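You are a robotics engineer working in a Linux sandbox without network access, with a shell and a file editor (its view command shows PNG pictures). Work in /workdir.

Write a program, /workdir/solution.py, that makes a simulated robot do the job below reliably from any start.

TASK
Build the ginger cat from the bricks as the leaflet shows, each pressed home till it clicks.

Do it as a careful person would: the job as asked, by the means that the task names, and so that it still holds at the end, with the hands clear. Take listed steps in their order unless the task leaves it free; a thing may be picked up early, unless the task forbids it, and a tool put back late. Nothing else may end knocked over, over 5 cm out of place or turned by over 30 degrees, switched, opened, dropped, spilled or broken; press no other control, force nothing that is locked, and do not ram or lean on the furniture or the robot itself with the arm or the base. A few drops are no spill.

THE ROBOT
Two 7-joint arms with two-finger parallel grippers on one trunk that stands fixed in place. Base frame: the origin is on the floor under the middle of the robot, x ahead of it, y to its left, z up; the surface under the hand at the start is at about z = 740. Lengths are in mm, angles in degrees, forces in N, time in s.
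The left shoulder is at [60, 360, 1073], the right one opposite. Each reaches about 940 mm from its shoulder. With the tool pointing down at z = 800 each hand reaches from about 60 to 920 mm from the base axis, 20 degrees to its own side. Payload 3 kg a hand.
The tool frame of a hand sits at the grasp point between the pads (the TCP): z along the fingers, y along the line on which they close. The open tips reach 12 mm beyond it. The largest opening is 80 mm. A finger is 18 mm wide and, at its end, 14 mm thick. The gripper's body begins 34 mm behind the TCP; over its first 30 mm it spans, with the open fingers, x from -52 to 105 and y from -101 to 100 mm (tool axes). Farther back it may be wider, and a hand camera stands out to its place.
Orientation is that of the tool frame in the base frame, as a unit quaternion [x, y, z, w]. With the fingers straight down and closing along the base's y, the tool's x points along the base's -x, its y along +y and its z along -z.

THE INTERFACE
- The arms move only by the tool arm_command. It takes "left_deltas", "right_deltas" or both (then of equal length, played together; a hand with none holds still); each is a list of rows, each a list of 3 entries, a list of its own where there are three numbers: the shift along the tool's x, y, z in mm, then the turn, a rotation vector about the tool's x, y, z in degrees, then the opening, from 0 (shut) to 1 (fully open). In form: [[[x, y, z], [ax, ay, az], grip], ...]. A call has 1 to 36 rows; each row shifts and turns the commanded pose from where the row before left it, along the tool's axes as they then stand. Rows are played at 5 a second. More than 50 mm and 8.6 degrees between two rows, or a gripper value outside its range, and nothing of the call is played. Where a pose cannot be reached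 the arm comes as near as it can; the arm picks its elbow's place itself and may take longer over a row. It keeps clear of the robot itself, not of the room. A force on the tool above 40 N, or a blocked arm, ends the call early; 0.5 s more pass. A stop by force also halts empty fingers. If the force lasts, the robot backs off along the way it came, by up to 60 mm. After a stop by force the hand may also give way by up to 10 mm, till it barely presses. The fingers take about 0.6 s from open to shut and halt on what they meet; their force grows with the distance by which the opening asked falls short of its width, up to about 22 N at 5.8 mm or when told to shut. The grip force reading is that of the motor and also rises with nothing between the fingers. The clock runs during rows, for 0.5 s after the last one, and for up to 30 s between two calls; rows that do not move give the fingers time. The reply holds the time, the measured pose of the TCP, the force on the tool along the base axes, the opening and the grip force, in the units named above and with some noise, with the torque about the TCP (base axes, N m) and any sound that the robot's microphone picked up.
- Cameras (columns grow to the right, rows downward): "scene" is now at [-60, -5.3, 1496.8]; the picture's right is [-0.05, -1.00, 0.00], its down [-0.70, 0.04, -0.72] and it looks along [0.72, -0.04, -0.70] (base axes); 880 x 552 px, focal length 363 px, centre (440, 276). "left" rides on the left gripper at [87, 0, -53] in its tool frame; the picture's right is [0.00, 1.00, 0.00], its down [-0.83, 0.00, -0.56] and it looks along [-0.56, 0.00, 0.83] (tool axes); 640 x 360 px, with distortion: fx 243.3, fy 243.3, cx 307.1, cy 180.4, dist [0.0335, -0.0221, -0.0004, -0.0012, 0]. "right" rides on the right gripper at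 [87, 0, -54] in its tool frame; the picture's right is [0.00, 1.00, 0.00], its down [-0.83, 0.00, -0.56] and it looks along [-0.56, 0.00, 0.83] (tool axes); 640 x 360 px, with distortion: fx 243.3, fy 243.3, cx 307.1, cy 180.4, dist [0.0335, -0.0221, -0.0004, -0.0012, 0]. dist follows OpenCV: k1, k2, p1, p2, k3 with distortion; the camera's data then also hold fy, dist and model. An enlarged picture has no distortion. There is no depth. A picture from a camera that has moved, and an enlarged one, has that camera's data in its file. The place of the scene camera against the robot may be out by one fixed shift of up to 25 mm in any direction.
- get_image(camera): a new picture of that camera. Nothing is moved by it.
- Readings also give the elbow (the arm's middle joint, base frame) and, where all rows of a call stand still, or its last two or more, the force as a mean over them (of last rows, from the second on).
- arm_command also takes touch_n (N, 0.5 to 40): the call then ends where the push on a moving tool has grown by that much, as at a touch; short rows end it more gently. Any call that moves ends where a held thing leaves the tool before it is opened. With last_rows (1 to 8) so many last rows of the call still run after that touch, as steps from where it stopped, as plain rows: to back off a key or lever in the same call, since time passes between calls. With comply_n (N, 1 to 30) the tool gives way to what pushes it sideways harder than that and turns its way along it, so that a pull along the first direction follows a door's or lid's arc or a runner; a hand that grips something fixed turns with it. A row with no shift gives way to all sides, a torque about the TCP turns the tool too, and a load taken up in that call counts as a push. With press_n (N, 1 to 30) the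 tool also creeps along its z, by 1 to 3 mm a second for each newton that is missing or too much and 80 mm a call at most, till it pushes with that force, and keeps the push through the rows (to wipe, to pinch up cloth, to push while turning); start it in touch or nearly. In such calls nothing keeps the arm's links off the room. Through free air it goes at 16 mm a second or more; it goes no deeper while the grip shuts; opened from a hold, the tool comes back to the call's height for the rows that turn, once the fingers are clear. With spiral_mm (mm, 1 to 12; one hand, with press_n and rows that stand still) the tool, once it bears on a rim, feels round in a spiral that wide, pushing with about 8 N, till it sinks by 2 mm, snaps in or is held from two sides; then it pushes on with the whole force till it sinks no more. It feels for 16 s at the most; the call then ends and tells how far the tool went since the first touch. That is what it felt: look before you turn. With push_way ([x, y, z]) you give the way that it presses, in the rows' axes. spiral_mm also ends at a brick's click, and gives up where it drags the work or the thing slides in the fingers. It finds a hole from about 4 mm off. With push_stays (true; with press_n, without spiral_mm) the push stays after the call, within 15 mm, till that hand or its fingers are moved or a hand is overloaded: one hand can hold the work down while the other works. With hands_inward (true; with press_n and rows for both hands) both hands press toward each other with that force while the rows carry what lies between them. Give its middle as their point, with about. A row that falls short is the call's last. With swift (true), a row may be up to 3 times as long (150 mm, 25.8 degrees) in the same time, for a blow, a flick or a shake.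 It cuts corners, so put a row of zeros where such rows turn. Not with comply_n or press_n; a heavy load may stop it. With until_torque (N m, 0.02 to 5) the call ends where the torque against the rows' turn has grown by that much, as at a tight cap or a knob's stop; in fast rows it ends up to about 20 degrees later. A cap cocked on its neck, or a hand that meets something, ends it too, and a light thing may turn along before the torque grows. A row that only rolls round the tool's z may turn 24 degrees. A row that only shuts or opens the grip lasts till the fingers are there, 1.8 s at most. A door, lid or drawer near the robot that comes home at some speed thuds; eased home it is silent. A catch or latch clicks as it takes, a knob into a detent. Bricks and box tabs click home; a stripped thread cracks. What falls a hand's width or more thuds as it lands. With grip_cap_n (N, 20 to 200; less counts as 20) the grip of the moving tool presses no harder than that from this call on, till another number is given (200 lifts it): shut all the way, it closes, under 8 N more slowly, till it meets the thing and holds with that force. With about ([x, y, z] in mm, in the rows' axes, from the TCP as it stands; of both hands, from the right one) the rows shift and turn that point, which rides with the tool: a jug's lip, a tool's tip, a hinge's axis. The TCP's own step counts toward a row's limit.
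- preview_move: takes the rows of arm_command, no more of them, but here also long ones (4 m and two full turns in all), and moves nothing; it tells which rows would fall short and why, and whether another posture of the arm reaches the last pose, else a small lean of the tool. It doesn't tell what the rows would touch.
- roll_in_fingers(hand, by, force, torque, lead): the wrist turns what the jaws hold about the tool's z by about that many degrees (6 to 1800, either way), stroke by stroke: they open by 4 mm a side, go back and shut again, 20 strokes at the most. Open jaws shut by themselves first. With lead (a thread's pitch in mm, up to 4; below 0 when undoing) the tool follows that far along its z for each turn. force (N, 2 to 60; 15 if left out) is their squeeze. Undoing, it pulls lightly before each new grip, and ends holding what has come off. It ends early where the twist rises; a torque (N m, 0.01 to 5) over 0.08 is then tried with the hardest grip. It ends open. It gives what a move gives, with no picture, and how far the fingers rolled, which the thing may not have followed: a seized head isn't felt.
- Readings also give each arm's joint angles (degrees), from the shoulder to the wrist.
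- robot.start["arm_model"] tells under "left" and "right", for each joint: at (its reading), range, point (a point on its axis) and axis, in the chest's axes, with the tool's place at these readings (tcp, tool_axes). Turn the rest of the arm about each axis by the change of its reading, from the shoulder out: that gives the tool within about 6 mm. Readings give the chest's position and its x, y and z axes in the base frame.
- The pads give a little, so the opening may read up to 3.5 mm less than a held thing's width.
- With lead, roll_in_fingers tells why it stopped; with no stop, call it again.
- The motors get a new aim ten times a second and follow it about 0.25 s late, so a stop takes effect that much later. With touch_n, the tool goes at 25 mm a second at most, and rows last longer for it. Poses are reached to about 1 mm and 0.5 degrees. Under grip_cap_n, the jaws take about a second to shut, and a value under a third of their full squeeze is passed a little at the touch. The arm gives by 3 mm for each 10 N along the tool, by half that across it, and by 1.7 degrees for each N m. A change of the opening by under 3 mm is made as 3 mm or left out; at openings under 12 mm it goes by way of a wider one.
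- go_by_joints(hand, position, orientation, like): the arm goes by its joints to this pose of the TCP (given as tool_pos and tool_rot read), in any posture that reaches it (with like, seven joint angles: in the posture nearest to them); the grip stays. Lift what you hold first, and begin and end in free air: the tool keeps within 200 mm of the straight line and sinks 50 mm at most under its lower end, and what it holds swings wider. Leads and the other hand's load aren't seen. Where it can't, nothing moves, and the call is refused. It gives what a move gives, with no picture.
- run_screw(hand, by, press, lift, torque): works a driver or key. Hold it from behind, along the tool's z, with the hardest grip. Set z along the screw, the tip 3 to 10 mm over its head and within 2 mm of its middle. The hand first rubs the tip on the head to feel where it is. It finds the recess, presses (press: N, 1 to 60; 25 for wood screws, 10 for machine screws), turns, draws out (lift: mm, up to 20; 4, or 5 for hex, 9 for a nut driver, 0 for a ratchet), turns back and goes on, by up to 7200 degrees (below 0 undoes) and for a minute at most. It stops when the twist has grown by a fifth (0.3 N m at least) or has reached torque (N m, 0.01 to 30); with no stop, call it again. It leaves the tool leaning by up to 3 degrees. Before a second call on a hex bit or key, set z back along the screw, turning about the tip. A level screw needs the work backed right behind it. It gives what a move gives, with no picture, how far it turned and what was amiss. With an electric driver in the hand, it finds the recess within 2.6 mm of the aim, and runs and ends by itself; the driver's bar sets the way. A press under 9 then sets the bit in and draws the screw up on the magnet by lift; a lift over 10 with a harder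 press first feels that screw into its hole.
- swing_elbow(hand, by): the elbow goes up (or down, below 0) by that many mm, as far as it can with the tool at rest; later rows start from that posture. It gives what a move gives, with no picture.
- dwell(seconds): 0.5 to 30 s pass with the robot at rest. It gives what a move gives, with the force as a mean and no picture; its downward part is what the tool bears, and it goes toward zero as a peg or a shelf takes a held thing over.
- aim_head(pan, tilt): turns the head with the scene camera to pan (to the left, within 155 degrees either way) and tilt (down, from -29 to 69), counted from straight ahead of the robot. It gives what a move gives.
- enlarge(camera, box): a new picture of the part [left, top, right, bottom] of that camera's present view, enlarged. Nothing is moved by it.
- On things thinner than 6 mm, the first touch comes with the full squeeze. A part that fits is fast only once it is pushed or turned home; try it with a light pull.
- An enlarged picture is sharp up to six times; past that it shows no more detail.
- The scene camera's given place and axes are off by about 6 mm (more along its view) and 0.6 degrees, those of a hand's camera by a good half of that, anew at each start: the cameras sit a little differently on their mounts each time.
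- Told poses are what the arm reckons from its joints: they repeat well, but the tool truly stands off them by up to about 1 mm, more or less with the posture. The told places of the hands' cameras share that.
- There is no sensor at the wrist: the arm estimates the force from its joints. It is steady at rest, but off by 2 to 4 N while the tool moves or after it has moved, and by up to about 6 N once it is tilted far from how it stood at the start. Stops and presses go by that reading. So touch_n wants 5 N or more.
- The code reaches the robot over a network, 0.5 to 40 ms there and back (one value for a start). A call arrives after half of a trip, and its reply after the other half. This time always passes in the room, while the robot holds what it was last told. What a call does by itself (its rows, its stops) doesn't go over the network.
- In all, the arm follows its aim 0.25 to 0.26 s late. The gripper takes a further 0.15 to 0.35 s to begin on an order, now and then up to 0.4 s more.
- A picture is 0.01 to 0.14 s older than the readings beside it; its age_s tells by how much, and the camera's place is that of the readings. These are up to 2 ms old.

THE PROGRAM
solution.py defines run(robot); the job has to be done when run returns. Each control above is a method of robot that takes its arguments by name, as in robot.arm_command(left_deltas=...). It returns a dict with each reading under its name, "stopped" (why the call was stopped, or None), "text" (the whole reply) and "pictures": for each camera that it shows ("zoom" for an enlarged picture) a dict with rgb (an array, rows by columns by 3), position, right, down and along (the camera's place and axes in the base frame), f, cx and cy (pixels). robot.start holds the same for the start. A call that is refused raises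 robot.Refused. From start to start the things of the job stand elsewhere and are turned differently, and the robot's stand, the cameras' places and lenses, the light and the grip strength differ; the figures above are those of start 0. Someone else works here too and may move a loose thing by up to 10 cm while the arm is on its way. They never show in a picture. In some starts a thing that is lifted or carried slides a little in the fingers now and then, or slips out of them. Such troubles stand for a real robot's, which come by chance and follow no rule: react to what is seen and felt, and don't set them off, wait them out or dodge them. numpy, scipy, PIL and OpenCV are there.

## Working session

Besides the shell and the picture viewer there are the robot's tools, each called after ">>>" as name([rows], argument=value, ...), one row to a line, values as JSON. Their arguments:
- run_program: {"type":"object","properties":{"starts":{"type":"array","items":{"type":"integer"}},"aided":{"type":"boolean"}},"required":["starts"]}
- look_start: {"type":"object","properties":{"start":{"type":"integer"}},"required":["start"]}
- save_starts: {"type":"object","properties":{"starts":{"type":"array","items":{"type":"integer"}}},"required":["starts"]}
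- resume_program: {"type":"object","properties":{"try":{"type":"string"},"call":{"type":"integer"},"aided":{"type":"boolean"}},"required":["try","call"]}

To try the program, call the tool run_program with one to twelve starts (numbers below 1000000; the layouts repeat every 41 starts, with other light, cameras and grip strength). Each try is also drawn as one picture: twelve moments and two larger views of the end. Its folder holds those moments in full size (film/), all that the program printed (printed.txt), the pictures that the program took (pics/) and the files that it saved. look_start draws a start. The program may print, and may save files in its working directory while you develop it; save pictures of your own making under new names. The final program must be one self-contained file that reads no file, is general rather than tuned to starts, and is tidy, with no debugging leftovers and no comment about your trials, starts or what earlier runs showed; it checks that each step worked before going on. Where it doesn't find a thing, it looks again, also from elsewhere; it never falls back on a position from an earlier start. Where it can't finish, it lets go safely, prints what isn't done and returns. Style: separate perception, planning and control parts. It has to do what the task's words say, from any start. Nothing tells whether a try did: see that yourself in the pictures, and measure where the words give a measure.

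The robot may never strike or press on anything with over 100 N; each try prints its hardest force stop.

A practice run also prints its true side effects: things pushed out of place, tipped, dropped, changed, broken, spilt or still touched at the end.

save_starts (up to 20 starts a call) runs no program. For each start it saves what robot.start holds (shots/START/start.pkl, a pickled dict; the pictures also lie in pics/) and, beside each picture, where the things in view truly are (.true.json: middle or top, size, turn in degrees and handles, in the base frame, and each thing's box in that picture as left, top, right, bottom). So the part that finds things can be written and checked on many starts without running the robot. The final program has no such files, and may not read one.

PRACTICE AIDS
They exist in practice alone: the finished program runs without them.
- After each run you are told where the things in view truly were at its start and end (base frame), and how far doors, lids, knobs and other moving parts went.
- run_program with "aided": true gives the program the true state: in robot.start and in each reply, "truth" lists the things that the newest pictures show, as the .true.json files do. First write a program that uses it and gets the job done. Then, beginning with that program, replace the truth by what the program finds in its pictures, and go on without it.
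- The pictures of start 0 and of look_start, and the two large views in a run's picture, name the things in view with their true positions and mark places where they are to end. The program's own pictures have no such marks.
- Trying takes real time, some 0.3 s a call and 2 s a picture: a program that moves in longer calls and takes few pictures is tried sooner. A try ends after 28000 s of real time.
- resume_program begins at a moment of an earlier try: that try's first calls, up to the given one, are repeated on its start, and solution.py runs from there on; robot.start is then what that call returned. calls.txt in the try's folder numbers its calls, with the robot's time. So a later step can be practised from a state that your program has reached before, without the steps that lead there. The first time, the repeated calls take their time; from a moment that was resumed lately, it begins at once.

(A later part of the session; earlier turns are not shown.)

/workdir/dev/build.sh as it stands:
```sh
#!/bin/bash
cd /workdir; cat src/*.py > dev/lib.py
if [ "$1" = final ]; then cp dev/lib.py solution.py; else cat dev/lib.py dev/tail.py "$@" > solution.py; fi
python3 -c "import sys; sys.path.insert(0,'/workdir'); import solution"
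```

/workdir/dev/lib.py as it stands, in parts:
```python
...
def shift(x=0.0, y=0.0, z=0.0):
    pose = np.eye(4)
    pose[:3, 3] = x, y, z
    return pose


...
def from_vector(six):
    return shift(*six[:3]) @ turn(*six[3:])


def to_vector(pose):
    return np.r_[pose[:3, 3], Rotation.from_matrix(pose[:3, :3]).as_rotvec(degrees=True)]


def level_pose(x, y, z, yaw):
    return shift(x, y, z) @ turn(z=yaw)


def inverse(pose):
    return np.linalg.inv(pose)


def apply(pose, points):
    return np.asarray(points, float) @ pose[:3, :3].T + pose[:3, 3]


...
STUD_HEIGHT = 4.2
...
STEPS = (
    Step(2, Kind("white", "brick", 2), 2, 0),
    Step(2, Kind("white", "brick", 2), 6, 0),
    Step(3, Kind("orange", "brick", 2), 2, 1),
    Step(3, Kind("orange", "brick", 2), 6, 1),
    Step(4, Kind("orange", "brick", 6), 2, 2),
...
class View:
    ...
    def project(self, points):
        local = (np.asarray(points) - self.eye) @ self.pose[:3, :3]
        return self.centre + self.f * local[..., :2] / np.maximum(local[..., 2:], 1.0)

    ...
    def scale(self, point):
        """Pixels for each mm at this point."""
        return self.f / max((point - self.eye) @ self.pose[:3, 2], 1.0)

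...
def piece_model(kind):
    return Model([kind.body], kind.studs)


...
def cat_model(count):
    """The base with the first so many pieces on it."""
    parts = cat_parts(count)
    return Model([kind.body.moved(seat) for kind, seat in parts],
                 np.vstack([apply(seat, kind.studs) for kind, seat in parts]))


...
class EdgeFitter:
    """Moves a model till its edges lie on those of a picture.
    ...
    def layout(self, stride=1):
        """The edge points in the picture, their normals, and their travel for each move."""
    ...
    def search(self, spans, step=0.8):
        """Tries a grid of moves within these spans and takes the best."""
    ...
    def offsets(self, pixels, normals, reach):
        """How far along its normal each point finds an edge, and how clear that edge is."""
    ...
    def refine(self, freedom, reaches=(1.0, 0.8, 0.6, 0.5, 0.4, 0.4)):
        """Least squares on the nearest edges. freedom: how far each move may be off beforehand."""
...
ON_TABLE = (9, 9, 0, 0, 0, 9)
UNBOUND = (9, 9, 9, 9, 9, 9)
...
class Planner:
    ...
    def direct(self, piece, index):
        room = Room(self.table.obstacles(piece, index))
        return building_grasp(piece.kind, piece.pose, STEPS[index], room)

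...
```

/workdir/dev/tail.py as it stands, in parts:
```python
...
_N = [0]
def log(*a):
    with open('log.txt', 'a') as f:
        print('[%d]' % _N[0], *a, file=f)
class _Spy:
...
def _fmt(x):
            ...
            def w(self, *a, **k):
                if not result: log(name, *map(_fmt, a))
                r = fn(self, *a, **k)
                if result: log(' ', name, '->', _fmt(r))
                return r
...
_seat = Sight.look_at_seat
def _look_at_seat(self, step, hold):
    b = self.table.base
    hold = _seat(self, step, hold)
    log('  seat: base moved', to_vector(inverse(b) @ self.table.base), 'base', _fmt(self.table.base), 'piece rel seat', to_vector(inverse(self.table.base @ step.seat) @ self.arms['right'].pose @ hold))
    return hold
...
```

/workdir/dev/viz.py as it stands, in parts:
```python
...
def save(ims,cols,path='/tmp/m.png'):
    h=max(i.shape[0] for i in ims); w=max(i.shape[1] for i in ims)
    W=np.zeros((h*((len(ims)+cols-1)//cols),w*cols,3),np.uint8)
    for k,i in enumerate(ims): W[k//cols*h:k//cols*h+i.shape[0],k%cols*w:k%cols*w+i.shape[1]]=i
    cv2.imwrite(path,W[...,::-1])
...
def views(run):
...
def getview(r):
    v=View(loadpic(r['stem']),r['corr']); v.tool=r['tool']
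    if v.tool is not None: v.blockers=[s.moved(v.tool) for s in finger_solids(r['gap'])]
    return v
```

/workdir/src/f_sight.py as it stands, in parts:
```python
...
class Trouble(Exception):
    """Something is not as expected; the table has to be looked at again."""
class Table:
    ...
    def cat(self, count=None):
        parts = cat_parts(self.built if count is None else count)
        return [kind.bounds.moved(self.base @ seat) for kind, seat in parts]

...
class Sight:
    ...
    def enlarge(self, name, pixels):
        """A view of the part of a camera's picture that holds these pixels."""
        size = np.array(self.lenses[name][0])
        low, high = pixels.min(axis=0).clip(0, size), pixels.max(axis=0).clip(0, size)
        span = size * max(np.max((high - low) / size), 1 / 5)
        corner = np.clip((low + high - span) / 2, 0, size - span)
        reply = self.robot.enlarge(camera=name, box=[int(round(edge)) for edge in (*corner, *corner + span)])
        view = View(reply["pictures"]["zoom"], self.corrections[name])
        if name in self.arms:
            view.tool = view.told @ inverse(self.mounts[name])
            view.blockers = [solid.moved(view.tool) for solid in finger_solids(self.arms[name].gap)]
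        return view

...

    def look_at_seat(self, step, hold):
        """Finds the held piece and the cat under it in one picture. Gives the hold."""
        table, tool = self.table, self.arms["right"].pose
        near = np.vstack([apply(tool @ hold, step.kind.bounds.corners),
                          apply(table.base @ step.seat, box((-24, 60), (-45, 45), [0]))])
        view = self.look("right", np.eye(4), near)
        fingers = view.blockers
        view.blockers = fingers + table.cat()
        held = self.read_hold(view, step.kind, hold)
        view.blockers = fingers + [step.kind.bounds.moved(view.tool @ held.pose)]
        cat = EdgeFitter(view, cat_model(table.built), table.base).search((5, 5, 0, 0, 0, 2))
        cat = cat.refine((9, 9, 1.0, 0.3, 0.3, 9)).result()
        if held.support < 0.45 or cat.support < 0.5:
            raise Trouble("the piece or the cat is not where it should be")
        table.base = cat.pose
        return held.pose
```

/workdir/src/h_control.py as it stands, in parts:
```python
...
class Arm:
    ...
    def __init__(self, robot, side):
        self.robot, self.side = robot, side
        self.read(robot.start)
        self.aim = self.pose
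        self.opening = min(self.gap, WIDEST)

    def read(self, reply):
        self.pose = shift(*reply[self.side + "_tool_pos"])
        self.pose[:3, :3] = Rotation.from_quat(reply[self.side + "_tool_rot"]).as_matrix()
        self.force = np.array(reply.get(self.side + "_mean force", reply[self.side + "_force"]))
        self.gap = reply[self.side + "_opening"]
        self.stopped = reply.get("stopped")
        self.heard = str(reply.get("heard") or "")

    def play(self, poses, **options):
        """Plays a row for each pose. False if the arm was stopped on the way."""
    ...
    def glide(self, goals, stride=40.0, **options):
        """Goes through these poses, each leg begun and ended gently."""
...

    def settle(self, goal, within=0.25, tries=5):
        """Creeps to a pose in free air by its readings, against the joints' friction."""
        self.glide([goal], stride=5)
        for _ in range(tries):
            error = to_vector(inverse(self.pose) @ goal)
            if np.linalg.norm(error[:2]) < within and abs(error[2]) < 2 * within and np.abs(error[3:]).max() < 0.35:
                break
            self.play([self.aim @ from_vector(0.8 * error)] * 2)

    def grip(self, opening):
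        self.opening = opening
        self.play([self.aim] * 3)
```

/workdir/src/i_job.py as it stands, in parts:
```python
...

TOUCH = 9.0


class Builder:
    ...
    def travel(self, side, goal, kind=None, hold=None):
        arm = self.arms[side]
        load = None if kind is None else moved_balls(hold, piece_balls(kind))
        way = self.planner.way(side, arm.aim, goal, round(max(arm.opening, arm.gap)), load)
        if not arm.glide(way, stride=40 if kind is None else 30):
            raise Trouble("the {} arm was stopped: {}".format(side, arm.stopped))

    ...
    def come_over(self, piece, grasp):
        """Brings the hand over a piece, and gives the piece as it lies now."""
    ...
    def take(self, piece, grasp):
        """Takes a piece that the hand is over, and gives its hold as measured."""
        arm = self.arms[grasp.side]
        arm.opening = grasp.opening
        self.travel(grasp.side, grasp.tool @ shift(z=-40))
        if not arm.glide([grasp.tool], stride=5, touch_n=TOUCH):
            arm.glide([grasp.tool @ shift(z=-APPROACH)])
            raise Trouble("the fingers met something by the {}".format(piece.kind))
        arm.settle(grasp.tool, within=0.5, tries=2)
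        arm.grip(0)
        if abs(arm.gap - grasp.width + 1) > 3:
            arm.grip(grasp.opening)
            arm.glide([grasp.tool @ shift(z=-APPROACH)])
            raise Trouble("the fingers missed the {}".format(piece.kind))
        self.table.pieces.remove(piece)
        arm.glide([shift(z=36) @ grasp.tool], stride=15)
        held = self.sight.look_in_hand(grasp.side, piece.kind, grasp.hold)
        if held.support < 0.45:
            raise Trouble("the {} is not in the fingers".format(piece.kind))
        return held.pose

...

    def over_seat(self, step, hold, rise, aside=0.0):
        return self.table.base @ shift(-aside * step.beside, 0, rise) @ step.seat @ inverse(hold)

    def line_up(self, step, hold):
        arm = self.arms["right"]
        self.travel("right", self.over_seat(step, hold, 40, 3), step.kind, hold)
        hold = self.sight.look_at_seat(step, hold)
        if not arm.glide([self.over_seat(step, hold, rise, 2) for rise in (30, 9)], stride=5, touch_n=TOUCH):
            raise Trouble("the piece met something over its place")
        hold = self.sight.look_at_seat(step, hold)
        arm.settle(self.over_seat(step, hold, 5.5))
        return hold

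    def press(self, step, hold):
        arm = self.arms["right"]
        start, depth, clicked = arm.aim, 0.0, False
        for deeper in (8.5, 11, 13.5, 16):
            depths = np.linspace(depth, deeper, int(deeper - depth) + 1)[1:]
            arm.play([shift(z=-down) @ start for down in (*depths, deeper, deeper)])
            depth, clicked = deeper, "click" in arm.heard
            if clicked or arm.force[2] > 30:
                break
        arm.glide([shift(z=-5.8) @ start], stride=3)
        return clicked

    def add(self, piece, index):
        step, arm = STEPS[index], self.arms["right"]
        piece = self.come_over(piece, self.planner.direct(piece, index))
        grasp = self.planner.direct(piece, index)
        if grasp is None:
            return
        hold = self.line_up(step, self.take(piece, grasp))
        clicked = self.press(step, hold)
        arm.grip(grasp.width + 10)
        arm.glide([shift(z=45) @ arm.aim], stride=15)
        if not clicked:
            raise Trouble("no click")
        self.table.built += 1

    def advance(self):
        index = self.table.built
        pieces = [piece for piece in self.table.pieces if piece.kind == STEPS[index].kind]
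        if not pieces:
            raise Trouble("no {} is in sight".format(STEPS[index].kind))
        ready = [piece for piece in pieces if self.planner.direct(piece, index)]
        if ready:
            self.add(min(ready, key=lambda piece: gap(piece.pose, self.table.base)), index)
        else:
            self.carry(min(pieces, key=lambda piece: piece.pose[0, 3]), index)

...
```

>>> resume_program(try="011_start0", call=38)

```text
start 0: the program ran to its end; ended at 219 s after 50 calls; force stops 0; side effects: brick cat is still touched; picture: runs/014_start0/film.png
truly, at the start (base frame, mm): green base plate middle [766.0, -110.0, 745.0], turned -93.0 degrees; white two-by-two brick middle [625.0, -206.0, 752.0], turned 93.0 degrees; white two-by-two brick middle [712.0, -402.0, 752.0], turned -93.0 degrees; orange two-by-two brick middle [605.0, -432.0, 752.0], turned -69.0 degrees; orange two-by-two brick middle [791.0, 29.0, 752.0], turned -58.0 degrees; orange two-by-six brick middle [792.0, -345.0, 752.0], turned 94.0 degrees; orange two-by-three brick middle [614.0, -19.0, 752.0], turned -99.0 degrees; brown two-by-two brick middle [755.0, -244.0, 752.0], turned -88.0 degrees; white two-by-two brick middle [663.0, -317.0, 752.0], turned 100.0 degrees; orange two-by-two building tile middle [616.0, -367.0, 743.0], turned 84.0 degrees; red two-by-two building plate middle [609.0, -265.0, 745.0], turned -78.0 degrees; brown one-by-two brick middle [575.0, -167.0, 752.0], turned -76.0 degrees; white two-by-four brick middle [719.0, 178.0, 752.0], turned -78.0 degrees; orange one-by-two brick middle [698.0, 24.0, 752.0], turned -101.0 degrees; orange two-by-two brick middle [795.0, 118.0, 752.0], turned 87.0 degrees; green one-by-two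 brick middle [606.0, 118.0, 752.0], turned -82.0 degrees
truly, at the end (base frame, mm): green base plate middle [766.0, -110.0, 745.0], turned -93.0 degrees; white two-by-two brick middle [770.0, -78.0, 768.0], turned 87.0 degrees; white two-by-two brick middle [712.0, -402.0, 752.0], turned -93.0 degrees; orange two-by-two brick middle [605.0, -432.0, 752.0], turned -69.0 degrees; orange two-by-two brick middle [791.0, 29.0, 752.0], turned -58.0 degrees; orange two-by-six brick middle [792.0, -345.0, 752.0], turned 94.0 degrees; orange two-by-three brick middle [614.0, -19.0, 752.0], turned -99.0 degrees; brown two-by-two brick middle [755.0, -244.0, 752.0], turned -88.0 degrees; white two-by-two brick middle [663.0, -317.0, 752.0], turned 100.0 degrees; orange two-by-two building tile middle [616.0, -367.0, 743.0], turned 84.0 degrees; red two-by-two building plate middle [609.0, -265.0, 745.0], turned -78.0 degrees; brown one-by-two brick middle [575.0, -167.0, 752.0], turned -76.0 degrees; white two-by-four brick middle [719.0, 178.0, 752.0], turned -78.0 degrees; orange one-by-two brick middle [698.0, 24.0, 752.0], turned -101.0 degrees; orange two-by-two brick middle [795.0, 118.0, 752.0], turned 87.0 degrees; green one-by-two brick middle [606.0, 118.0, 752.0], turned -82.0 degrees
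```

```bash
cd /workdir && grep RES $(ls -d runs/* | tail -1)/log.txt; grep cmd $(ls -d runs/* | tail -1)/log.txt | awk '{print $(NF-1)}' | uniq -c
```

```text
[48] RES A [ 0.07  0.49 -0.03  0.26 -0.04  0.15] [0.21 0.24 0.35 0.   0.08 0.  ]
[58] RES B [ 0.03  0.4   0.01  0.26 -0.06  0.15] [0.24 0.19 0.21 0.   0.08 0.  ]
[68] RES C [ 0.04  0.5   0.    0.15 -0.11 -0.03] [0.23 0.31 0.33 0.13 0.15 0.16]
[78] RES D [ 0.23  0.59 -0.06  0.14  0.06  0.07] [0.2  0.23 0.35 0.11 0.11 0.17]
[88] RES E [ 0.24  0.7   0.07 -0.07  0.13 -0.25] [0.24 0.18 0.24 0.08 0.   0.  ]
     50 31.1
```

```bash
cd /workdir && cat > dev/t15.py <<'E'
from viz import *
R=views('011'); r=R[67]; v=getview(r)
m=cat_model(1)
F=EdgeFitter(v,m,level_pose(772.4,-109,740,-92.2)).search((5,5,0,0,0,2)).refine(UNBOUND)
allidx=F.index.copy()
for name,sel in (('plate studs',(m.sort[allidx]>0)&(m.points[allidx,2]<15)),('all studs',m.sort[allidx]>0),('holes',m.sort[allidx]==2)):
    F.index=allidx[sel]; F.refine(UNBOUND,(0.5,0.4,0.4)); print(name,to_vector(F.pose))
    F.index=allidx
    px,n,tr=F.layout(); P=m.points[allidx]; sc=np.array([v.scale(p) for p in apply(F.pose,P)])
    off,cl=F.offsets(px,n,2.5); d=n*off[:,None]/sc[:,None]
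    T=m.tangents[allidx]; so=m.sort[allidx]
    body=so==0
    keys={}
    for i in np.flatnonzero(body):
        k=tuple(np.where(np.abs(T[i])>0.5,999,P[i].round(1))); keys.setdefault(k,[]).append(i)
    for k,i in keys.items():
        if len(i)>3: print('  ',k,len(i),np.median(d[i],0),np.median(cl[i]).round(2))
    for s in (1,2):
        for z in (10.6,29.8):
            i=np.flatnonzero((so==s)&(np.abs(P[:,2]-z)<1))
            out=np.column_stack([T[i,1],-T[i,0],0*T[i,0]])
            rad=((v.project(apply(F.pose,P[i]+0.1*out))-px[i])*n[i]).sum(1)/0.1/sc[i]
            A=np.column_stack([n[i],rad]); w=cl[i]; x=np.linalg.lstsq(A*w[:,None],off[i]/sc[i]*w,rcond=None)[0]
            print('   studs',s,z,len(i),x)
E
cd dev && python3 t15.py | sed 's/np.float64//g'
```

```text
plate studs [ 772.42 -109.12  740.25    0.1     0.03  -92.19]
   ((999.0), (-47.9), (6.4)) 47 [-0.21 -0.09] 0.78
   ((999.0), (47.9), (6.4)) 50 [ 0.25 -0.1 ] 0.78
   ((-47.9), (999.0), (25.6)) 5 [ 0.  -0.1] 0.77
   ((999.0), (-15.9), (25.6)) 6 [-0.13 -0.03] 0.83
   ((999.0), (15.9), (25.6)) 6 [ 0.07 -0.01] 0.71
   ((-16.1), (-15.9), (999.0)) 9 [-0.11  0.02] 0.91
   ((-16.1), (999.0), (6.4)) 9 [0.   0.34] 0.81
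   ((-16.1), (999.0), (25.6)) 15 [ 0.   -0.18] 0.59
   ((-16.1), (15.9), (999.0)) 9 [0.09 0.01] 0.92
   studs 1 10.6 279 [-0.   -0.01  0.05]
   studs 1 29.8 48 [ 0.05 -0.08  0.02]
   studs 2 10.6 281 [ 0.01 -0.    0.  ]
   studs 2 29.8 48 [ 0.08  0.04 -0.06]
all studs [ 772.42 -109.12  740.26    0.11    0.06  -92.18]
   ((999.0), (-47.9), (6.4)) 47 [-0.23 -0.1 ] 0.78
   ((999.0), (47.9), (6.4)) 50 [ 0.25 -0.1 ] 0.78
   ((-47.9), (999.0), (25.6)) 5 [ 0.   -0.13] 0.77
   ((999.0), (-15.9), (25.6)) 6 [-0.14 -0.03] 0.83
   ((999.0), (15.9), (25.6)) 6 [ 0.07 -0.01] 0.71
   ((-16.1), (-15.9), (999.0)) 9 [-0.11  0.02] 0.91
   ((-16.1), (999.0), (6.4)) 9 [0.   0.33] 0.81
   ((-16.1), (999.0), (25.6)) 15 [ 0.   -0.19] 0.59
   ((-16.1), (15.9), (999.0)) 9 [0.1  0.02] 0.92
   studs 1 10.6 279 [-0.01 -0.01  0.05]
   studs 1 29.8 48 [ 0.04 -0.1   0.01]
   studs 2 10.6 281 [ 0.   -0.01 -0.  ]
   studs 2 29.8 48 [ 0.08  0.02 -0.06]
holes [ 772.41 -109.14  740.3     0.08    0.13  -92.15]
   ((999.0), (-47.9), (6.4)) 47 [-0.29 -0.13] 0.78
   ((999.0), (47.9), (6.4)) 50 [ 0.24 -0.1 ] 0.78
   ((-47.9), (999.0), (25.6)) 5 [ 0.   -0.18] 0.77
   ((999.0), (-15.9), (25.6)) 6 [-0.15 -0.03] 0.83
   ((999.0), (15.9), (25.6)) 6 [ 0.09 -0.02] 0.71
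   ((-16.1), (-15.9), (999.0)) 9 [-0.11  0.02] 0.91
   ((-16.1), (999.0), (6.4)) 9 [-0.    0.31] 0.81
   ((-16.1), (999.0), (25.6)) 15 [ 0.   -0.21] 0.59
   ((-16.1), (15.9), (999.0)) 9 [0.11 0.02] 0.92
   studs 1 10.6 279 [-0.02 -0.02  0.04]
   studs 1 29.8 48 [ 0.08 -0.12  0.02]
   studs 2 10.6 281 [-0.   -0.02 -0.  ]
   studs 2 29.8 48 [ 0.08 -0.02 -0.07]
```

```bash
cd /workdir && python3 - <<'E'
s=open('src/f_sight.py').read()
s=s.replace('''            view.tool = view.told @ inverse(self.mounts[name])
''','''            view.tool = self.arms[name].pose = view.told @ inverse(self.mounts[name])
''')
s=s.replace('''    def look_at_seat(self, step, hold):
        """Finds the held piece and the cat under it in one picture. Gives the hold."""
''','''    def look_at_seat(self, step, hold, rise=None):
        """Finds the held piece and the cat under it in one picture. Gives the hold.

        rise: how far over its seat the piece is, if that is known by touch.
        """
''')
s=s.replace('''        table.base = cat.pose
        return held.pose
''','''        table.base = cat.pose
        if rise is None:
            return held.pose
        view.blockers = fingers + table.cat()
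        seat = table.base @ step.seat
        x, y, _, _, _, yaw = to_vector(inverse(seat) @ view.tool @ held.pose)
        fitter = EdgeFitter(view, piece_model(step.kind), seat @ level_pose(x, y, rise, yaw))
        return inverse(view.tool) @ fitter.search((2, 0, 0, 0, 0, 0), 0.4).refine(ON_TABLE).pose
''')
open('src/f_sight.py','w').write(s)
s=open('src/i_job.py').read()
a=s.index('    def over_seat'); b=s.index('    def advance')
s=s[:a]+'''    def over_seat(self, step, hold, rise, aside=0.0):
        return self.table.base @ shift(-aside * step.beside, 0, rise) @ step.seat @ inverse(hold)

    def come_to_seat(self, step, hold):
        arm = self.arms["right"]
        self.travel("right", self.over_seat(step, hold, 40, 3), step.kind, hold)
        hold = self.sight.look_at_seat(step, hold)
        if not arm.glide([self.over_seat(step, hold, rise, 2) for rise in (30, 10)], stride=5, touch_n=TOUCH):
            raise Trouble("the piece met something over its place")
        return self.sight.look_at_seat(step, hold)

    def line_up(self, step, goal):
        """Always comes in the same way, so that the joints' friction leaves the same error to trim off."""
        arm = self.arms["right"]
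        away = self.table.base[:3, :2] @ (-step.beside or 1, 1)
        for _ in range(5):
            aim = goal @ from_vector(arm.trim)
            arm.play([shift(*out * away + (0, 0, up)) @ aim for out, up in HOP])
            error = to_vector(inverse(goal) @ arm.pose)
            if np.linalg.norm(error[:2]) < 0.35 and np.abs(error[3:]).max() < 0.4:
                break
            arm.trim -= 0.7 * error

    def press(self, step, hold):
        arm = self.arms["right"]
        start, depth = arm.aim, 0.0
        for deeper in (4, 6, 7.5, 9, 10.5, 12, 13.5, 15):
            depths = np.linspace(depth, deeper, int(deeper - depth) + 1)[1:]
            arm.play([shift(z=-down) @ start for down in (*depths, deeper, deeper)])
            depth = deeper
            if "click" in arm.heard or arm.force[2] > 26:
                break
        return "click" in arm.heard

    def seat(self, step, hold):
        arm = self.arms["right"]
        for attempt in range(6):
            self.line_up(step, self.over_seat(step, hold, 5.7))
            start = arm.aim
            if self.press(step, hold):
                arm.glide([shift(z=-6.2) @ start], stride=3)
                self.sight.look_at_seat(step, hold, 0.0)
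                return True
            arm.glide([shift(z=-3) @ start], stride=3)
            hold = self.sight.look_at_seat(step, hold, STUD_HEIGHT)
            arm.glide([start], stride=3)
        return False

    def add(self, piece, index):
        step, arm = STEPS[index], self.arms["right"]
        piece = self.come_over(piece, self.planner.direct(piece, index))
        grasp = self.planner.direct(piece, index)
        if grasp is None:
            return
        clicked = self.seat(step, self.come_to_seat(step, self.take(piece, grasp)))
        arm.grip(grasp.width + 10)
        arm.glide([shift(z=45) @ arm.aim], stride=15)
        if not clicked:
            raise Trouble("no click")
        self.table.built += 1

'''+s[b:]
s=s.replace('TOUCH = 9.0\n','TOUCH = 9.0\nHOP = ((1, 3), (3, 7), (3, 7), (1.5, 5), (0, 3), (0, 1.5), (0, 0), (0, 0))\n')
s=s.replace('        arm.settle(grasp.tool, within=0.5, tries=2)\n','')
open('src/i_job.py','w').write(s)
s=open('src/h_control.py').read()
a=s.index('    def settle'); b=s.index('    def grip')
s=s[:a]+s[b:]
s=s.replace('''        self.aim = self.pose
        self.opening''','''        self.aim, self.trim = self.pose, np.zeros(6)
        self.opening''')
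open('src/h_control.py','w').write(s)
s=open('dev/tail.py').read()
s=s.replace('''def _look_at_seat(self, step, hold):
    b = self.table.base
    hold = _seat(self, step, hold)
    log('  seat: base moved',''','''def _look_at_seat(self, step, hold, rise=None):
    b = self.table.base
    hold = _seat(self, step, hold, rise)
    with open('seats.pkl', 'ab') as f: _pickle.dump(dict(n=_N[0], step=STEPS.index(step), hold=hold, base=self.table.base, rise=rise), f)
    log('  seat', rise, 'hold', _fmt(hold), 'base moved',''').replace(", 'base', _fmt(self.table.base), 'piece rel seat'",", 'rel'")
open('dev/tail.py','w').write(s)
E
dev/build.sh
```

```text
(no output)
```

>>> run_program(starts=[0])

```text
start 0: the program ran to its end; ended at 630 s after 418 calls; force stops 0; side effects: none; picture: runs/015_start0/film.png
truly, at the start (base frame, mm): green base plate middle [766.0, -110.0, 745.0], turned -93.0 degrees; white two-by-two brick middle [625.0, -206.0, 752.0], turned 93.0 degrees; white two-by-two brick middle [712.0, -402.0, 752.0], turned -93.0 degrees; orange two-by-two brick middle [605.0, -432.0, 752.0], turned -69.0 degrees; orange two-by-two brick middle [791.0, 29.0, 752.0], turned -58.0 degrees; orange two-by-six brick middle [792.0, -345.0, 752.0], turned 94.0 degrees; orange two-by-three brick middle [614.0, -19.0, 752.0], turned -99.0 degrees; brown two-by-two brick middle [755.0, -244.0, 752.0], turned -88.0 degrees; white two-by-two brick middle [663.0, -317.0, 752.0], turned 100.0 degrees; orange two-by-two building tile middle [616.0, -367.0, 743.0], turned 84.0 degrees; red two-by-two building plate middle [609.0, -265.0, 745.0], turned -78.0 degrees; brown one-by-two brick middle [575.0, -167.0, 752.0], turned -76.0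 degrees; white two-by-four brick middle [719.0, 178.0, 752.0], turned -78.0 degrees; orange one-by-two brick middle [698.0, 24.0, 752.0], turned -101.0 degrees; orange two-by-two brick middle [795.0, 118.0, 752.0], turned 87.0 degrees; green one-by-two brick middle [606.0, 118.0, 752.0], turned -82.0 degrees
truly, at the end (base frame, mm): green base plate middle [772.0, -113.0, 745.0], turned -93.0 degrees; white two-by-two brick middle [773.0, -81.0, 758.0], turned 87.0 degrees; white two-by-two brick middle [770.0, -145.0, 816.0], turned -93.0 degrees; orange two-by-two brick middle [773.0, -81.0, 777.0], turned -3.0 degrees; orange two-by-two brick middle [770.0, -145.0, 777.0], turned -3.0 degrees; orange two-by-six brick middle [772.0, -113.0, 797.0], turned 87.0 degrees; orange two-by-three brick middle [774.0, -73.0, 816.0], turned -93.0 degrees; brown two-by-two brick middle [772.0, -113.0, 816.0], turned -93.0 degrees; white two-by-two brick middle [770.0, -145.0, 758.0], turned 87.0 degrees; orange two-by-two building tile middle [772.0, -97.0, 830.0], turned 87.0 degrees; red two-by-two building plate middle [770.0, -145.0, 829.0], turned -93.0 degrees; brown one-by-two brick middle [575.0, -167.0, 752.0], turned -76.0 degrees; white two-by-four brick middle [719.0, 178.0, 752.0], turned -78.0 degrees; orange one-by-two brick middle [698.0, 24.0, 752.0], turned -101.0 degrees; orange two-by-two brick middle [795.0, 118.0, 752.0], turned 87.0 degrees; green one-by-two brick middle [606.0, 118.0, 752.0], turned -82.0 degrees
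EXC Trouble('no click')
```

```bash
cd /workdir && cat > dev/sum.sh <<'E'
#!/bin/bash
# compact view of a run's log
d=$(ls -d /workdir/runs/$1* | head -1)
awk '/ press step/{p=1; f=""; print; next} /cmd/{ if(p){ match($0,/F \[[^]]*\]/); s=substr($0,RSTART+3,RLENGTH-4); n=split(s,a,","); f=f sprintf(" %.0f",a[3]); if($0~/click/) f=f "*"; } else if ($0~/stop|click|thud/) print; next} {if(p){print "      forces" f; p=0}} /read_hold|CHECK|camera|^    </{next} {print}' $d/log.txt | sed -E 's/ +/ /g' | cut -c1-${2:-190}
E
chmod +x dev/sum.sh; dev/sum.sh 015 | grep -vE "add|look_at|take"
```

```text
[26] survey 20 leaflet [ 899.15 -114.55 740. 10.49 -0. -0. ] 
[28] TROUBLE the white 2x2 brick is no longer there
[33] survey 20 leaflet [ 899.05 -114.58 740. 10.5 -0. -0. ] 
[42] seat None hold [-0.45 0.04 18.66 -0.42 -0.31 0.07] base moved [ 0.67 0.26 -0.12 0.06 0.09 0.02] rel [-0.27 0.42 40.08 -0.04 -0.34 0.09]
[44] seat None hold [-0.54 0.09 18.59 -0.42 0.05 0.17] base moved [ 0.11 0.05 0.33 -0.13 0.05 0.03] rel [ 0.08 0.83 9.67 -0.11 0.49 0.04]
[47] press step0 white 2x2 brick [-0.54 0.09 18.59 -0.42 0.05 0.17]
 forces 6 8 12 13 17 18 21 23 4
[57] seat 4.2 hold [-0.2 0.05 18.46 -0.29 -0.07 0.23] base moved [-0.64 0.21 0.14 0.04 -0.01 -0.06] rel [ 0.95 1.13 4.2 -0. 0. -0.07]
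[59] press step0 white 2x2 brick [-0.2 0.05 18.46 -0.29 -0.07 0.23]
 forces 5 8 12 13 17 18 21 22 3
[69] seat 4.2 hold [ 1.99 0.02 17.3 -0.88 0.08 0.56] base moved [-0.14 -0.05 -0.12 -0.07 0.03 0.24] rel [ 1.97 0.19 4.2 -0. -0. 0.4 ]
[71] press step0 white 2x2 brick [ 1.99 0.02 17.3 -0.88 0.08 0.56]
 forces 6 9 11 10 10* 4
[78] seat 0.0 hold [-0.12 0.07 18.32 -0.02 -0.08 0.51] base moved [-1.89 1.05 0.05 0.23 -0.06 -0.74] rel [-0.15 0.06 -0. 0. 0. -0.31]
[89] seat None hold [-0.4 0.09 18.47 -0.01 0.42 0.01] base moved [ 0.1 -0.76 0.05 -0.07 0.07 0.08] rel [ 0.9 1.43 40.64 0.06 0.36 0.21]
[91] seat None hold [-0.45 0.06 18.52 0.1 0.38 0.05] base moved [-0.3 -0.12 0.11 -0.03 0.1 -0.04] rel [ 0.24 0.67 9.96 0.08 -0.24 0.11]
[93] press step1 white 2x2 brick [-0.45 0.06 18.52 0.1 0.38 0.05]
 forces 4 7 9 9 10* 3
[100] seat 0.0 hold [-0.25 0.12 18.49 0.07 0.1 0.32] base moved [ 0.44 0.69 -0.02 -0.12 0.01 0.22] rel [-0.21 -0.02 -0. 0. 0. -0.06]
[111] seat None hold [-0.31 0.04 23.14 -0.08 0.24 0.06] base moved [ 0.22 0.36 0.14 0.14 -0.18 -0.07] rel [ 0.89 0.3 36.78 0.39 0.5 -0.22]
[113] seat None hold [-0.38 -0.01 23.16 -0.07 0.62 -0.06] base moved [-0.12 0.05 -0.24 -0.06 0.03 -0.01] rel [ 0.04 0.4 10.57 0.22 0.37 0.1 ]
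[118] press step2 orange 2x2 brick [-0.38 -0.01 23.16 -0.07 0.62 -0.06]
 forces 4 6 9 10 12 11 14* 2
[127] seat 0.0 hold [ 0.23 -0.01 22.89 -0.12 0.2 -0.08] base moved [ 1.21 0.16 0.1 -0.08 -0. 0.1 ] rel [-0.19 0.07 -0. -0. 0. 0.11]
[129] carry <orange 2x2 brick [791.53 29.51 740. 31.89 -0. 0. ] 0.74> 3
[137] set_down left orange 2x2 brick [ 1.41 0.44 16.62 89.93 -0.03 -14.79] [ 663.18 -112.56 740. 32.07 0. 0. ] 44
[152] seat None hold [-0.17 -0.03 18.99 -0.28 -0.62 -0.19] base moved [-0.53 -0.4 -0.14 0.18 -0.03 -0. ] rel [ 1.76 0.51 40.1 -0.14 -0.84 -0.13]
[154] seat None hold [-0.32 0.06 18.85 -0.48 -0.11 -0.01] base moved [ 0.27 0.22 0.22 -0.13 0.06 0.03] rel [-0.69 0.72 10.37 -0.27 0.49 0.04]
[156] press step3 orange 2x2 brick [-0.32 0.06 18.85 -0.48 -0.11 -0.01]
 forces 4 6 9 11 9 11 15 17* 2
[166] seat 0.0 hold [-0.87 0.06 19.08 -0.61 -0.03 0.22] base moved [ 0.08 0.33 -0.48 0.09 0.02 0.03] rel [-0.94 0.04 0. 0. 0. 0.13]
[177] seat None hold [-0.66 0.16 22.34 -0.39 0.3 0.17] base moved [ 0.19 0.13 0.07 0.04 -0.13 0.02] rel [ 0.91 0.11 36.64 -0.14 0.04 0.65]
[179] seat None hold [-0.58 0.18 22.29 -0.36 0.21 0.19] base moved [-0.07 -0.21 -0.29 -0.03 -0.03 -0. ] rel [ 0.01 0.7 10.38 -0.15 -0. 0.14]
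[182] press step4 orange 2x6 brick [-0.58 0.18 22.29 -0.36 0.21 0.19]
 forces 4 7 9 12 14 17 19 17* 4
[192] seat 0.0 hold [-1.48 0.19 22.79 -0.08 0.1 0.26] base moved [ 0.71 0.87 0.05 -0.04 -0. 0.07] rel [-1.04 -0.04 0. 0. 0. -0.15]
[203] seat None hold [-0.5 -0.01 18.8 -0.26 0.1 -0.09] base moved [-0.04 -0.28 0.3 0.01 -0.15 -0.04] rel [ 0.54 0.6 39.38 -0.14 0.06 0.19]
[205] seat None hold [-0.48 0.01 18.9 -0.39 -0.2 -0.06] base moved [-0.05 0.22 -0.23 -0.06 0.16 0.02] rel [ 0.12 0.98 10.57 -0.09 -0.42 0.28]
[209] press step5 white 2x2 brick [-0.48 0.01 18.9 -0.39 -0.2 -0.06]
 forces 6 9 12 14 17 19 22 24 4
[219] seat 4.2 hold [-0.39 -0.08 18.65 0.17 -0.2 -0.02] base moved [ 0.08 -0.19 0.26 -0.09 0.1 0.04] rel [ 0.08 0.89 4.2 -0. 0. -0.29]
[222] press step5 white 2x2 brick [-0.39 -0.08 18.65 0.17 -0.2 -0.02]
 forces 5 7 9 9 9 13* 4
[230] seat 0.0 hold [-0.56 0.05 18.77 -0.22 -0.14 0.21] base moved [ 1.05 0.14 0. -0.05 0.01 0.62] rel [-0.59 0.12 0. -0. -0. -0. ]
[241] seat None hold [-1.5 0.04 19.27 -0.15 -0.48 0.09] base moved [-0.07 0.13 -0.18 0.01 -0.22 -0.04] rel [-2.81 0.5 40.09 -0. -0.15 0.21]
[243] seat None hold [-1.44 0.04 19.22 -0.17 -0.37 0.16] base moved [ 0.08 0.11 0.07 0.02 -0.01 -0.03] rel [-1.31 0.76 9.82 -0.09 0.01 0.25]
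[245] press step6 brown 2x2 brick [-1.44 0.04 19.22 -0.17 -0.37 0.16]
 forces 4 8 10 11 9 12* 4
[253] seat 0.0 hold [-1.16 0.08 19.09 0.09 -0.39 0.22] base moved [ 0.92 -0.02 -0.1 -0.01 -0.04 -0.06] rel [-0.51 -0.06 0. 0. 0. -0.43]
[264] seat None hold [-9.19 0.1 19.1 -0.46 -0.2 -0.1 ] base moved [ 0.14 -0.13 0.13 0.05 0.14 0.04] rel [-3.1 0.46 39.49 0.32 -0.32 -0.15]
[266] seat None hold [-9.09 0.14 18.91 -0.36 0.09 0.05] base moved [0.11 0.51 0.08 0.08 0.05 0. ] rel [-1.13 0.7 9.79 0.11 -0.07 -0.27]
[267] press step7 orange 2x3 brick [-9.09 0.14 18.91 -0.36 0.09 0.05]
 forces 5 8 9 10 9* 3
[274] seat 0.0 hold [-8.78 0.1 18.8 -0.29 0.04 0.1 ] base moved [ 1.15 0.02 -0.07 0.1 -0.05 -0.27] rel [-0.54 -0.04 0. 0. 0. -0.09]
[285] seat None hold [-1.55 0.05 14.26 -0.29 -0.47 0.31] base moved [ 0.34 -0.43 0.12 -0.23 -0.18 -0.03] rel [ 0.01 0.48 39.78 0.39 0.16 0.25]
[287] seat None hold [-1.27 0.04 14.11 -0.32 -0.24 0.29] base moved [-0.02 -0.02 0.43 0.02 -0.02 0.04] rel [ 0.68 0.95 10.33 -0.12 0.44 0.22]
[288] press step8 red 2x2 plate [-1.27 0.04 14.11 -0.32 -0.24 0.29]
 forces 8 11 12 16 17 21 22 24 4
[298] seat 4.2 hold [-0.19 0.04 14.45 -0.02 -0.42 0.44] base moved [-0.06 0.63 -0.26 -0.08 -0.02 -0.01] rel [ 1.4 0.33 4.2 0. 0. -0.43]
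[301] press step8 red 2x2 plate [-0.19 0.04 14.45 -0.02 -0.42 0.44]
 forces 7 10 12 15 17 20 22 24 5
[311] seat 4.2 hold [ 0.08 -0.03 14.15 0.21 -0.37 0.62] base moved [-0.17 -0.29 -0.14 -0.03 0.01 -0.1 ] rel [ 0.59 1.54 4.2 0. 0. -0.11]
[313] press step8 red 2x2 plate [ 0.08 -0.03 14.15 0.21 -0.37 0.62]
 forces 5 8 9 11 11* 4
[320] seat 0.0 hold [-0.32 0. 14.28 -0.01 -0.4 0.89] base moved [-0.65 0.31 0.06 0.01 -0.03 0.39] rel [ 0.02 0.18 -0. 0. -0. -0.26]
[331] seat None hold [-0.92 0.03 13.68 -0.59 -0.73 -0.13] base moved [0.18 0.39 0.06 0.08 0.19 0.02] rel [-0.55 0.3 39.86 -0.21 -0.4 0.02]
[333] seat None hold [-1.21 0.03 12.93 -0.67 3.53 -0.15] base moved [-0.01 0.11 -0.06 0.02 0.03 0.01] rel [-0.38 0.95 10.85 0.22 4.35 0.08]
[338] press step9 orange 2x2 tile [-1.21 0.03 12.93 -0.67 3.53 -0.15]
 forces 6 8 12 13 16 17 21 22 3
[348] seat 4.2 hold [-0.85 0.13 12.88 -0.84 3.23 0.06] base moved [-0.3 0.42 -0.02 -0. 0.01 -0.08] rel [0.69 0.31 4.2 0. 0. 0.27]
[351] press step9 orange 2x2 tile [-0.85 0.13 12.88 -0.84 3.23 0.06]
 forces 5 8 10 13 15 17 20 22 3
[361] seat 4.2 hold [-0.79 0.16 12.83 -0.8 3.21 0.2 ] base moved [-0.21 0.19 -0.08 -0.04 0.03 0.02] rel [ 0.37 0.77 4.2 0. 0. -0.3 ]
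[363] press step9 orange 2x2 tile [-0.79 0.16 12.83 -0.8 3.21 0.2 ]
 forces 5 8 10 13 15 18 20 23 4
[373] seat 4.2 hold [-0.73 0.15 12.78 -0.64 3.21 0.17] base moved [-0.06 0.34 -0.07 0.04 -0.01 -0.06] rel [ 0.51 0.8 4.2 -0. -0. -0.41]
[376] press step9 orange 2x2 tile [-0.73 0.15 12.78 -0.64 3.21 0.17]
 forces 5 8 11 13 16 18 21 23 4
[386] seat 4.2 hold [-0.77 0.15 12.8 -0.68 3.25 0.11] base moved [-0.52 0.11 0.33 0.01 0. -0.02] rel [ 0.9 0.24 4.2 -0. -0. 0.14]
[390] press step9 orange 2x2 tile [-0.77 0.15 12.8 -0.68 3.25 0.11]
 forces 4 7 9 12 14 17 19 22 3
[400] seat 4.2 hold [-0.66 0.14 12.67 -0.49 3.23 0.07] base moved [ 0.2 -0.21 -0.14 -0.06 -0.01 -0.05] rel [ 0.03 1.52 4.2 -0. -0. 0.05]
[405] press step9 orange 2x2 tile [-0.66 0.14 12.67 -0.49 3.23 0.07]
 forces 5 7 11 13 16 18 21 22 2
[415] seat 4.2 hold [ 0.16 -0.43 12.01 -0.24 3.1 0.18] base moved [ 0.42 -0.2 -0.09 -0. 0.01 0. ] rel [ 0.29 0.36 4.2 0. -0. -0.18]
[418] TROUBLE no click
[418] Traceback (most recent call last):
 File "solution.py", line 1519, in run
 else: _run(_Spy(robot))
 ~~~~^^^^^^^^^^^^^
 File "solution.py", line 1422, in run
 Builder(robot).build()
 ~~~~~~~~~~~~~~~~~~~~^^
 File "solution.py", line 1404, in build
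 self.work()
 ~~~~~~~~~^^
 File "solution.py", line 1410, in work
 self.advance()
 ~~~~~~~~~~~~^^
 File "solution.py", line 1510, in _adv
 checkpoint(self, 'advance %d' % self.table.built); return _advance(self)
 ~~~~~~~~^^^^^^
 File "solution.py", line 1398, in advance
 ~~~~~~~~^^^^^^^^^^^^^^^^^^^^^^^^^^^^^^^^^^^^^^^^^^^^^^^^^^^^^^^^^^^^^^^^^^^^^^^
 File "solution.py", line 1461, in w
 r = fn(self, *a, **k)
 raise Trouble("no click")
<run_path>.Trouble: no click
```

View /workdir/runs/015_start0/film.png

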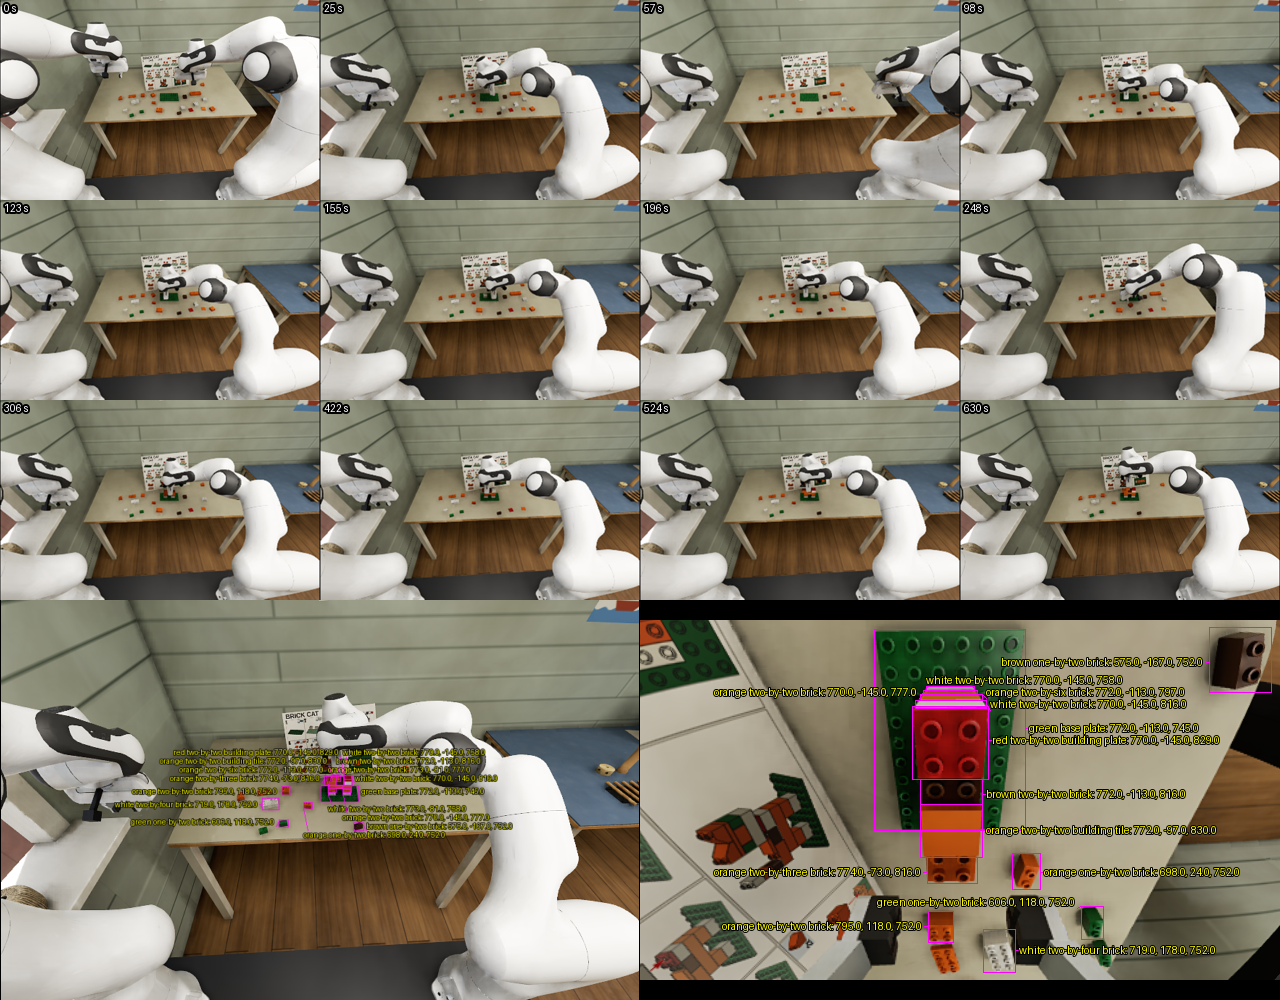

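```bash
cd /workdir && sed -n '/^\[333\]/,/^\[376\]/p' runs/015_start0/log.txt | grep -v read_hold | sed -E 's/ +/ /g' | cut -c1-170; python3 - <<'E'
import pickle,sys
sys.path.insert(0,'dev')
from viz import *
R=views('015')
save([getview(R[n]).rgb.astype(np.uint8) for n in (69,166,192,320,331,348)],2)
E
```

```text
[333] seat None hold [-1.21 0.03 12.93 -0.67 3.53 -0.15] base moved [-0.01 0.11 -0.06 0.02 0.03 0.01] rel [-0.38 0.95 10.85 0.22 4.35 0.08]
[334] cmd r 8 t514 [771. -97.9 842.1 87.08 -3.23 0.24] F [0.2, 0.2, 2.8] o 30.8 22.3 
[335] cmd r 8 t516 [771.5 -97.4 841.8 87.16 -3.8 0.34] F [1.0, -0.6, 0.4] o 30.8 22.3 
[336] cmd r 8 t518 [771.8 -97.9 841.9 87.16 -3.8 0.34] F [1.2, -1.2, 1.2] o 30.8 21.6 
[337] cmd r 8 t520 [771.5 -97.8 842.3 87.08 -3.3 0.81] F [0.0, 0.1, 0.2] o 30.8 21.7 
[338] cmd r 8 t522 [771.2 -98.1 842.4 87.16 -3.24 0.24] F [0.4, 0.9, 1.1] o 30.8 21.9 
[338] press step9 orange 2x2 tile [-1.21 0.03 12.93 -0.67 3.53 -0.15]
[339] cmd r 6 t524 [771.8 -97.8 841.7 87.16 -3.16 0.16] F [-1.59, 0.37, 5.84] o 30.8 21.8 
[340] cmd r 4 t525 [772.1 -97.6 841.6 87.08 -3.08 0.08] F [-0.29, 0.04, 8.41] o 30.8 22.2 
[341] cmd r 3 t526 [772.2 -97.5 841.6 87.16 -3. -0.01] F [-2.04, -0.89, 11.8] o 30.8 22.0 
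[342] cmd r 3 t528 [772.2 -97.5 841.5 87.08 -2.91 0.07] F [-1.88, 0.54, 13.25] o 30.8 21.9 
[343] cmd r 3 t529 [772.2 -97.7 840.7 87.16 -2.92 0.07] F [-3.5, -0.79, 16.29] o 31.1 22.0 
[344] cmd r 3 t530 [772.2 -97.7 840.5 87.16 -2.84 -0.01] F [-3.4, -0.9, 17.23] o 30.8 21.5 
[345] cmd r 3 t531 [772.3 -97.7 840.4 87.16 -2.92 0.07] F [-4.9, -1.41, 20.66] o 30.8 22.0 
[346] cmd r 3 t532 [772.4 -97.6 840.3 87.16 -2.92 0.07] F [-5.62, -1.68, 22.42] o 30.8 21.6 
[347] cmd r 7 t534 [771.3 -97.6 840.6 87.08 -3.32 0.17] F [0.9, 1.4, 3.3] o 30.8 22.4 
[348] seat 4.2 hold [-0.85 0.13 12.88 -0.84 3.23 0.06] base moved [-0.3 0.42 -0.02 -0. 0.01 -0.08] rel [0.69 0.31 4.2 0. 0. 0.27]
[349] cmd r 4 t535 [771. -98.2 842.7 87.08 -3.23 0.24] F [0.0, 1.5, 0.1] o 30.8 22.3 
[350] cmd r 8 t538 [772.4 -97.4 842.5 86.51 -3.24 0.26] F [-0.1, 0.4, 0.0] o 30.8 22.0 
[351] cmd r 8 t540 [771.8 -97.3 841.5 86.51 -3.24 0.26] F [1.7, 0.4, 0.4] o 30.8 21.8 
[351] press step9 orange 2x2 tile [-0.85 0.13 12.88 -0.84 3.23 0.06]
[352] cmd r 6 t541 [772.2 -97.4 840.5 86.51 -3.24 0.1 ] F [1.97, -0.17, 4.85] o 30.8 22.1 
[353] cmd r 4 t543 [772.6 -97.2 840.4 86.68 -3.08 0.09] F [1.07, -0.28, 8.24] o 30.8 22.0 
[354] cmd r 3 t544 [772.7 -97.2 840.4 86.68 -3.08 0.09] F [-0.38, -0.97, 10.17] o 30.8 22.2 
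[355] cmd r 3 t545 [772.6 -96.9 840.5 86.6 -2.91 0.09] F [-1.88, -1.7, 13.3] o 30.8 21.9 
[356] cmd r 3 t546 [772.6 -96.9 840.5 86.6 -2.91 0.09] F [-2.67, -2.06, 15.32] o 30.8 21.9 
[357] cmd r 3 t547 [772.8 -96.8 840.5 86.6 -2.91 0.09] F [-3.23, -2.32, 17.0] o 30.8 22.0 
[358] cmd r 3 t548 [773.1 -96.6 840.4 86.6 -2.91 0.09] F [-4.2, -2.74, 20.33] o 30.8 22.2 
[359] cmd r 3 t549 [773.2 -96.7 840.4 86.6 -2.91 0.09] F [-4.42, -1.47, 21.83] o 30.8 21.8 
[360] cmd r 7 t551 [772.3 -96.9 840.6 86.51 -3.24 0.1 ] F [1.5, 0.3, 3.4] o 30.8 22.7 
[361] seat 4.2 hold [-0.79 0.16 12.83 -0.8 3.21 0.2 ] base moved [-0.21 0.19 -0.08 -0.04 0.03 0.02] rel [ 0.37 0.77 4.2 0. 0. -0.3 ]
[362] cmd r 4 t553 [771.6 -96.8 841.6 86.68 -3.31 0.34] F [0.2, 0.5, -0.5] o 30.8 22.1 
[363] cmd r 8 t555 [772.3 -96.9 841.8 86.68 -3.31 0.34] F [0.0, 0.9, 0.5] o 30.8 22.3 
[363] press step9 orange 2x2 tile [-0.79 0.16 12.83 -0.8 3.21 0.2 ]
[364] cmd r 6 t557 [772.7 -96.9 840.4 86.68 -3.24 0.09] F [-1.19, -0.25, 5.35] o 30.8 22.6 
[365] cmd r 4 t558 [772.7 -96.9 840.4 86.6 -3.08 0.09] F [-0.42, -0.7, 8.17] o 30.8 21.7 
[366] cmd r 3 t559 [772.7 -96.9 840.4 86.6 -3.08 0.09] F [-1.15, -1.03, 9.94] o 30.8 22.5 
[367] cmd r 3 t560 [772.8 -96.9 840.4 86.68 -3. 0.01] F [-2.61, -1.73, 13.29] o 30.8 21.9 
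[368] cmd r 3 t561 [772.9 -96.8 840.3 86.68 -3. 0.01] F [-3.28, -2.07, 15.12] o 30.8 21.5 
[369] cmd r 3 t562 [772.9 -96.8 840.3 86.68 -3. 0.01] F [-3.75, -0.85, 18.17] o 30.8 22.7 
[370] cmd r 3 t564 [773. -96.8 840.3 86.68 -3. 0.01] F [-4.39, -1.14, 19.92] o 30.8 21.9 
[371] cmd r 3 t565 [773.1 -96.7 840.3 86.68 -3. 0.01] F [-5.72, -1.81, 23.24] o 30.8 22.2 
[372] cmd r 7 t567 [772.5 -97.1 840.4 86.51 -3.24 0.1 ] F [1.0, 0.2, 3.5] o 30.8 21.5 
[373] seat 4.2 hold [-0.73 0.15 12.78 -0.64 3.21 0.17] base moved [-0.06 0.34 -0.07 0.04 -0.01 -0.06] rel [ 0.51 0.8 4.2 -0. -0. -0.41]
[374] cmd r 4 t568 [772.1 -96.6 841.5 86.68 -3.31 0.34] F [0.1, 0.6, -0.1] o 30.8 22.2 
[375] cmd r 8 t570 [772.3 -96.7 841.1 87.16 -3.32 0.16] F [-0.3, 1.1, 1.8] o 30.8 22.1 
[376] cmd r 8 t572 [772.5 -97. 842.1 87.16 -3.32 0.16] F [0.9, -0.2, 0.9] o 30.8 22.1 
```

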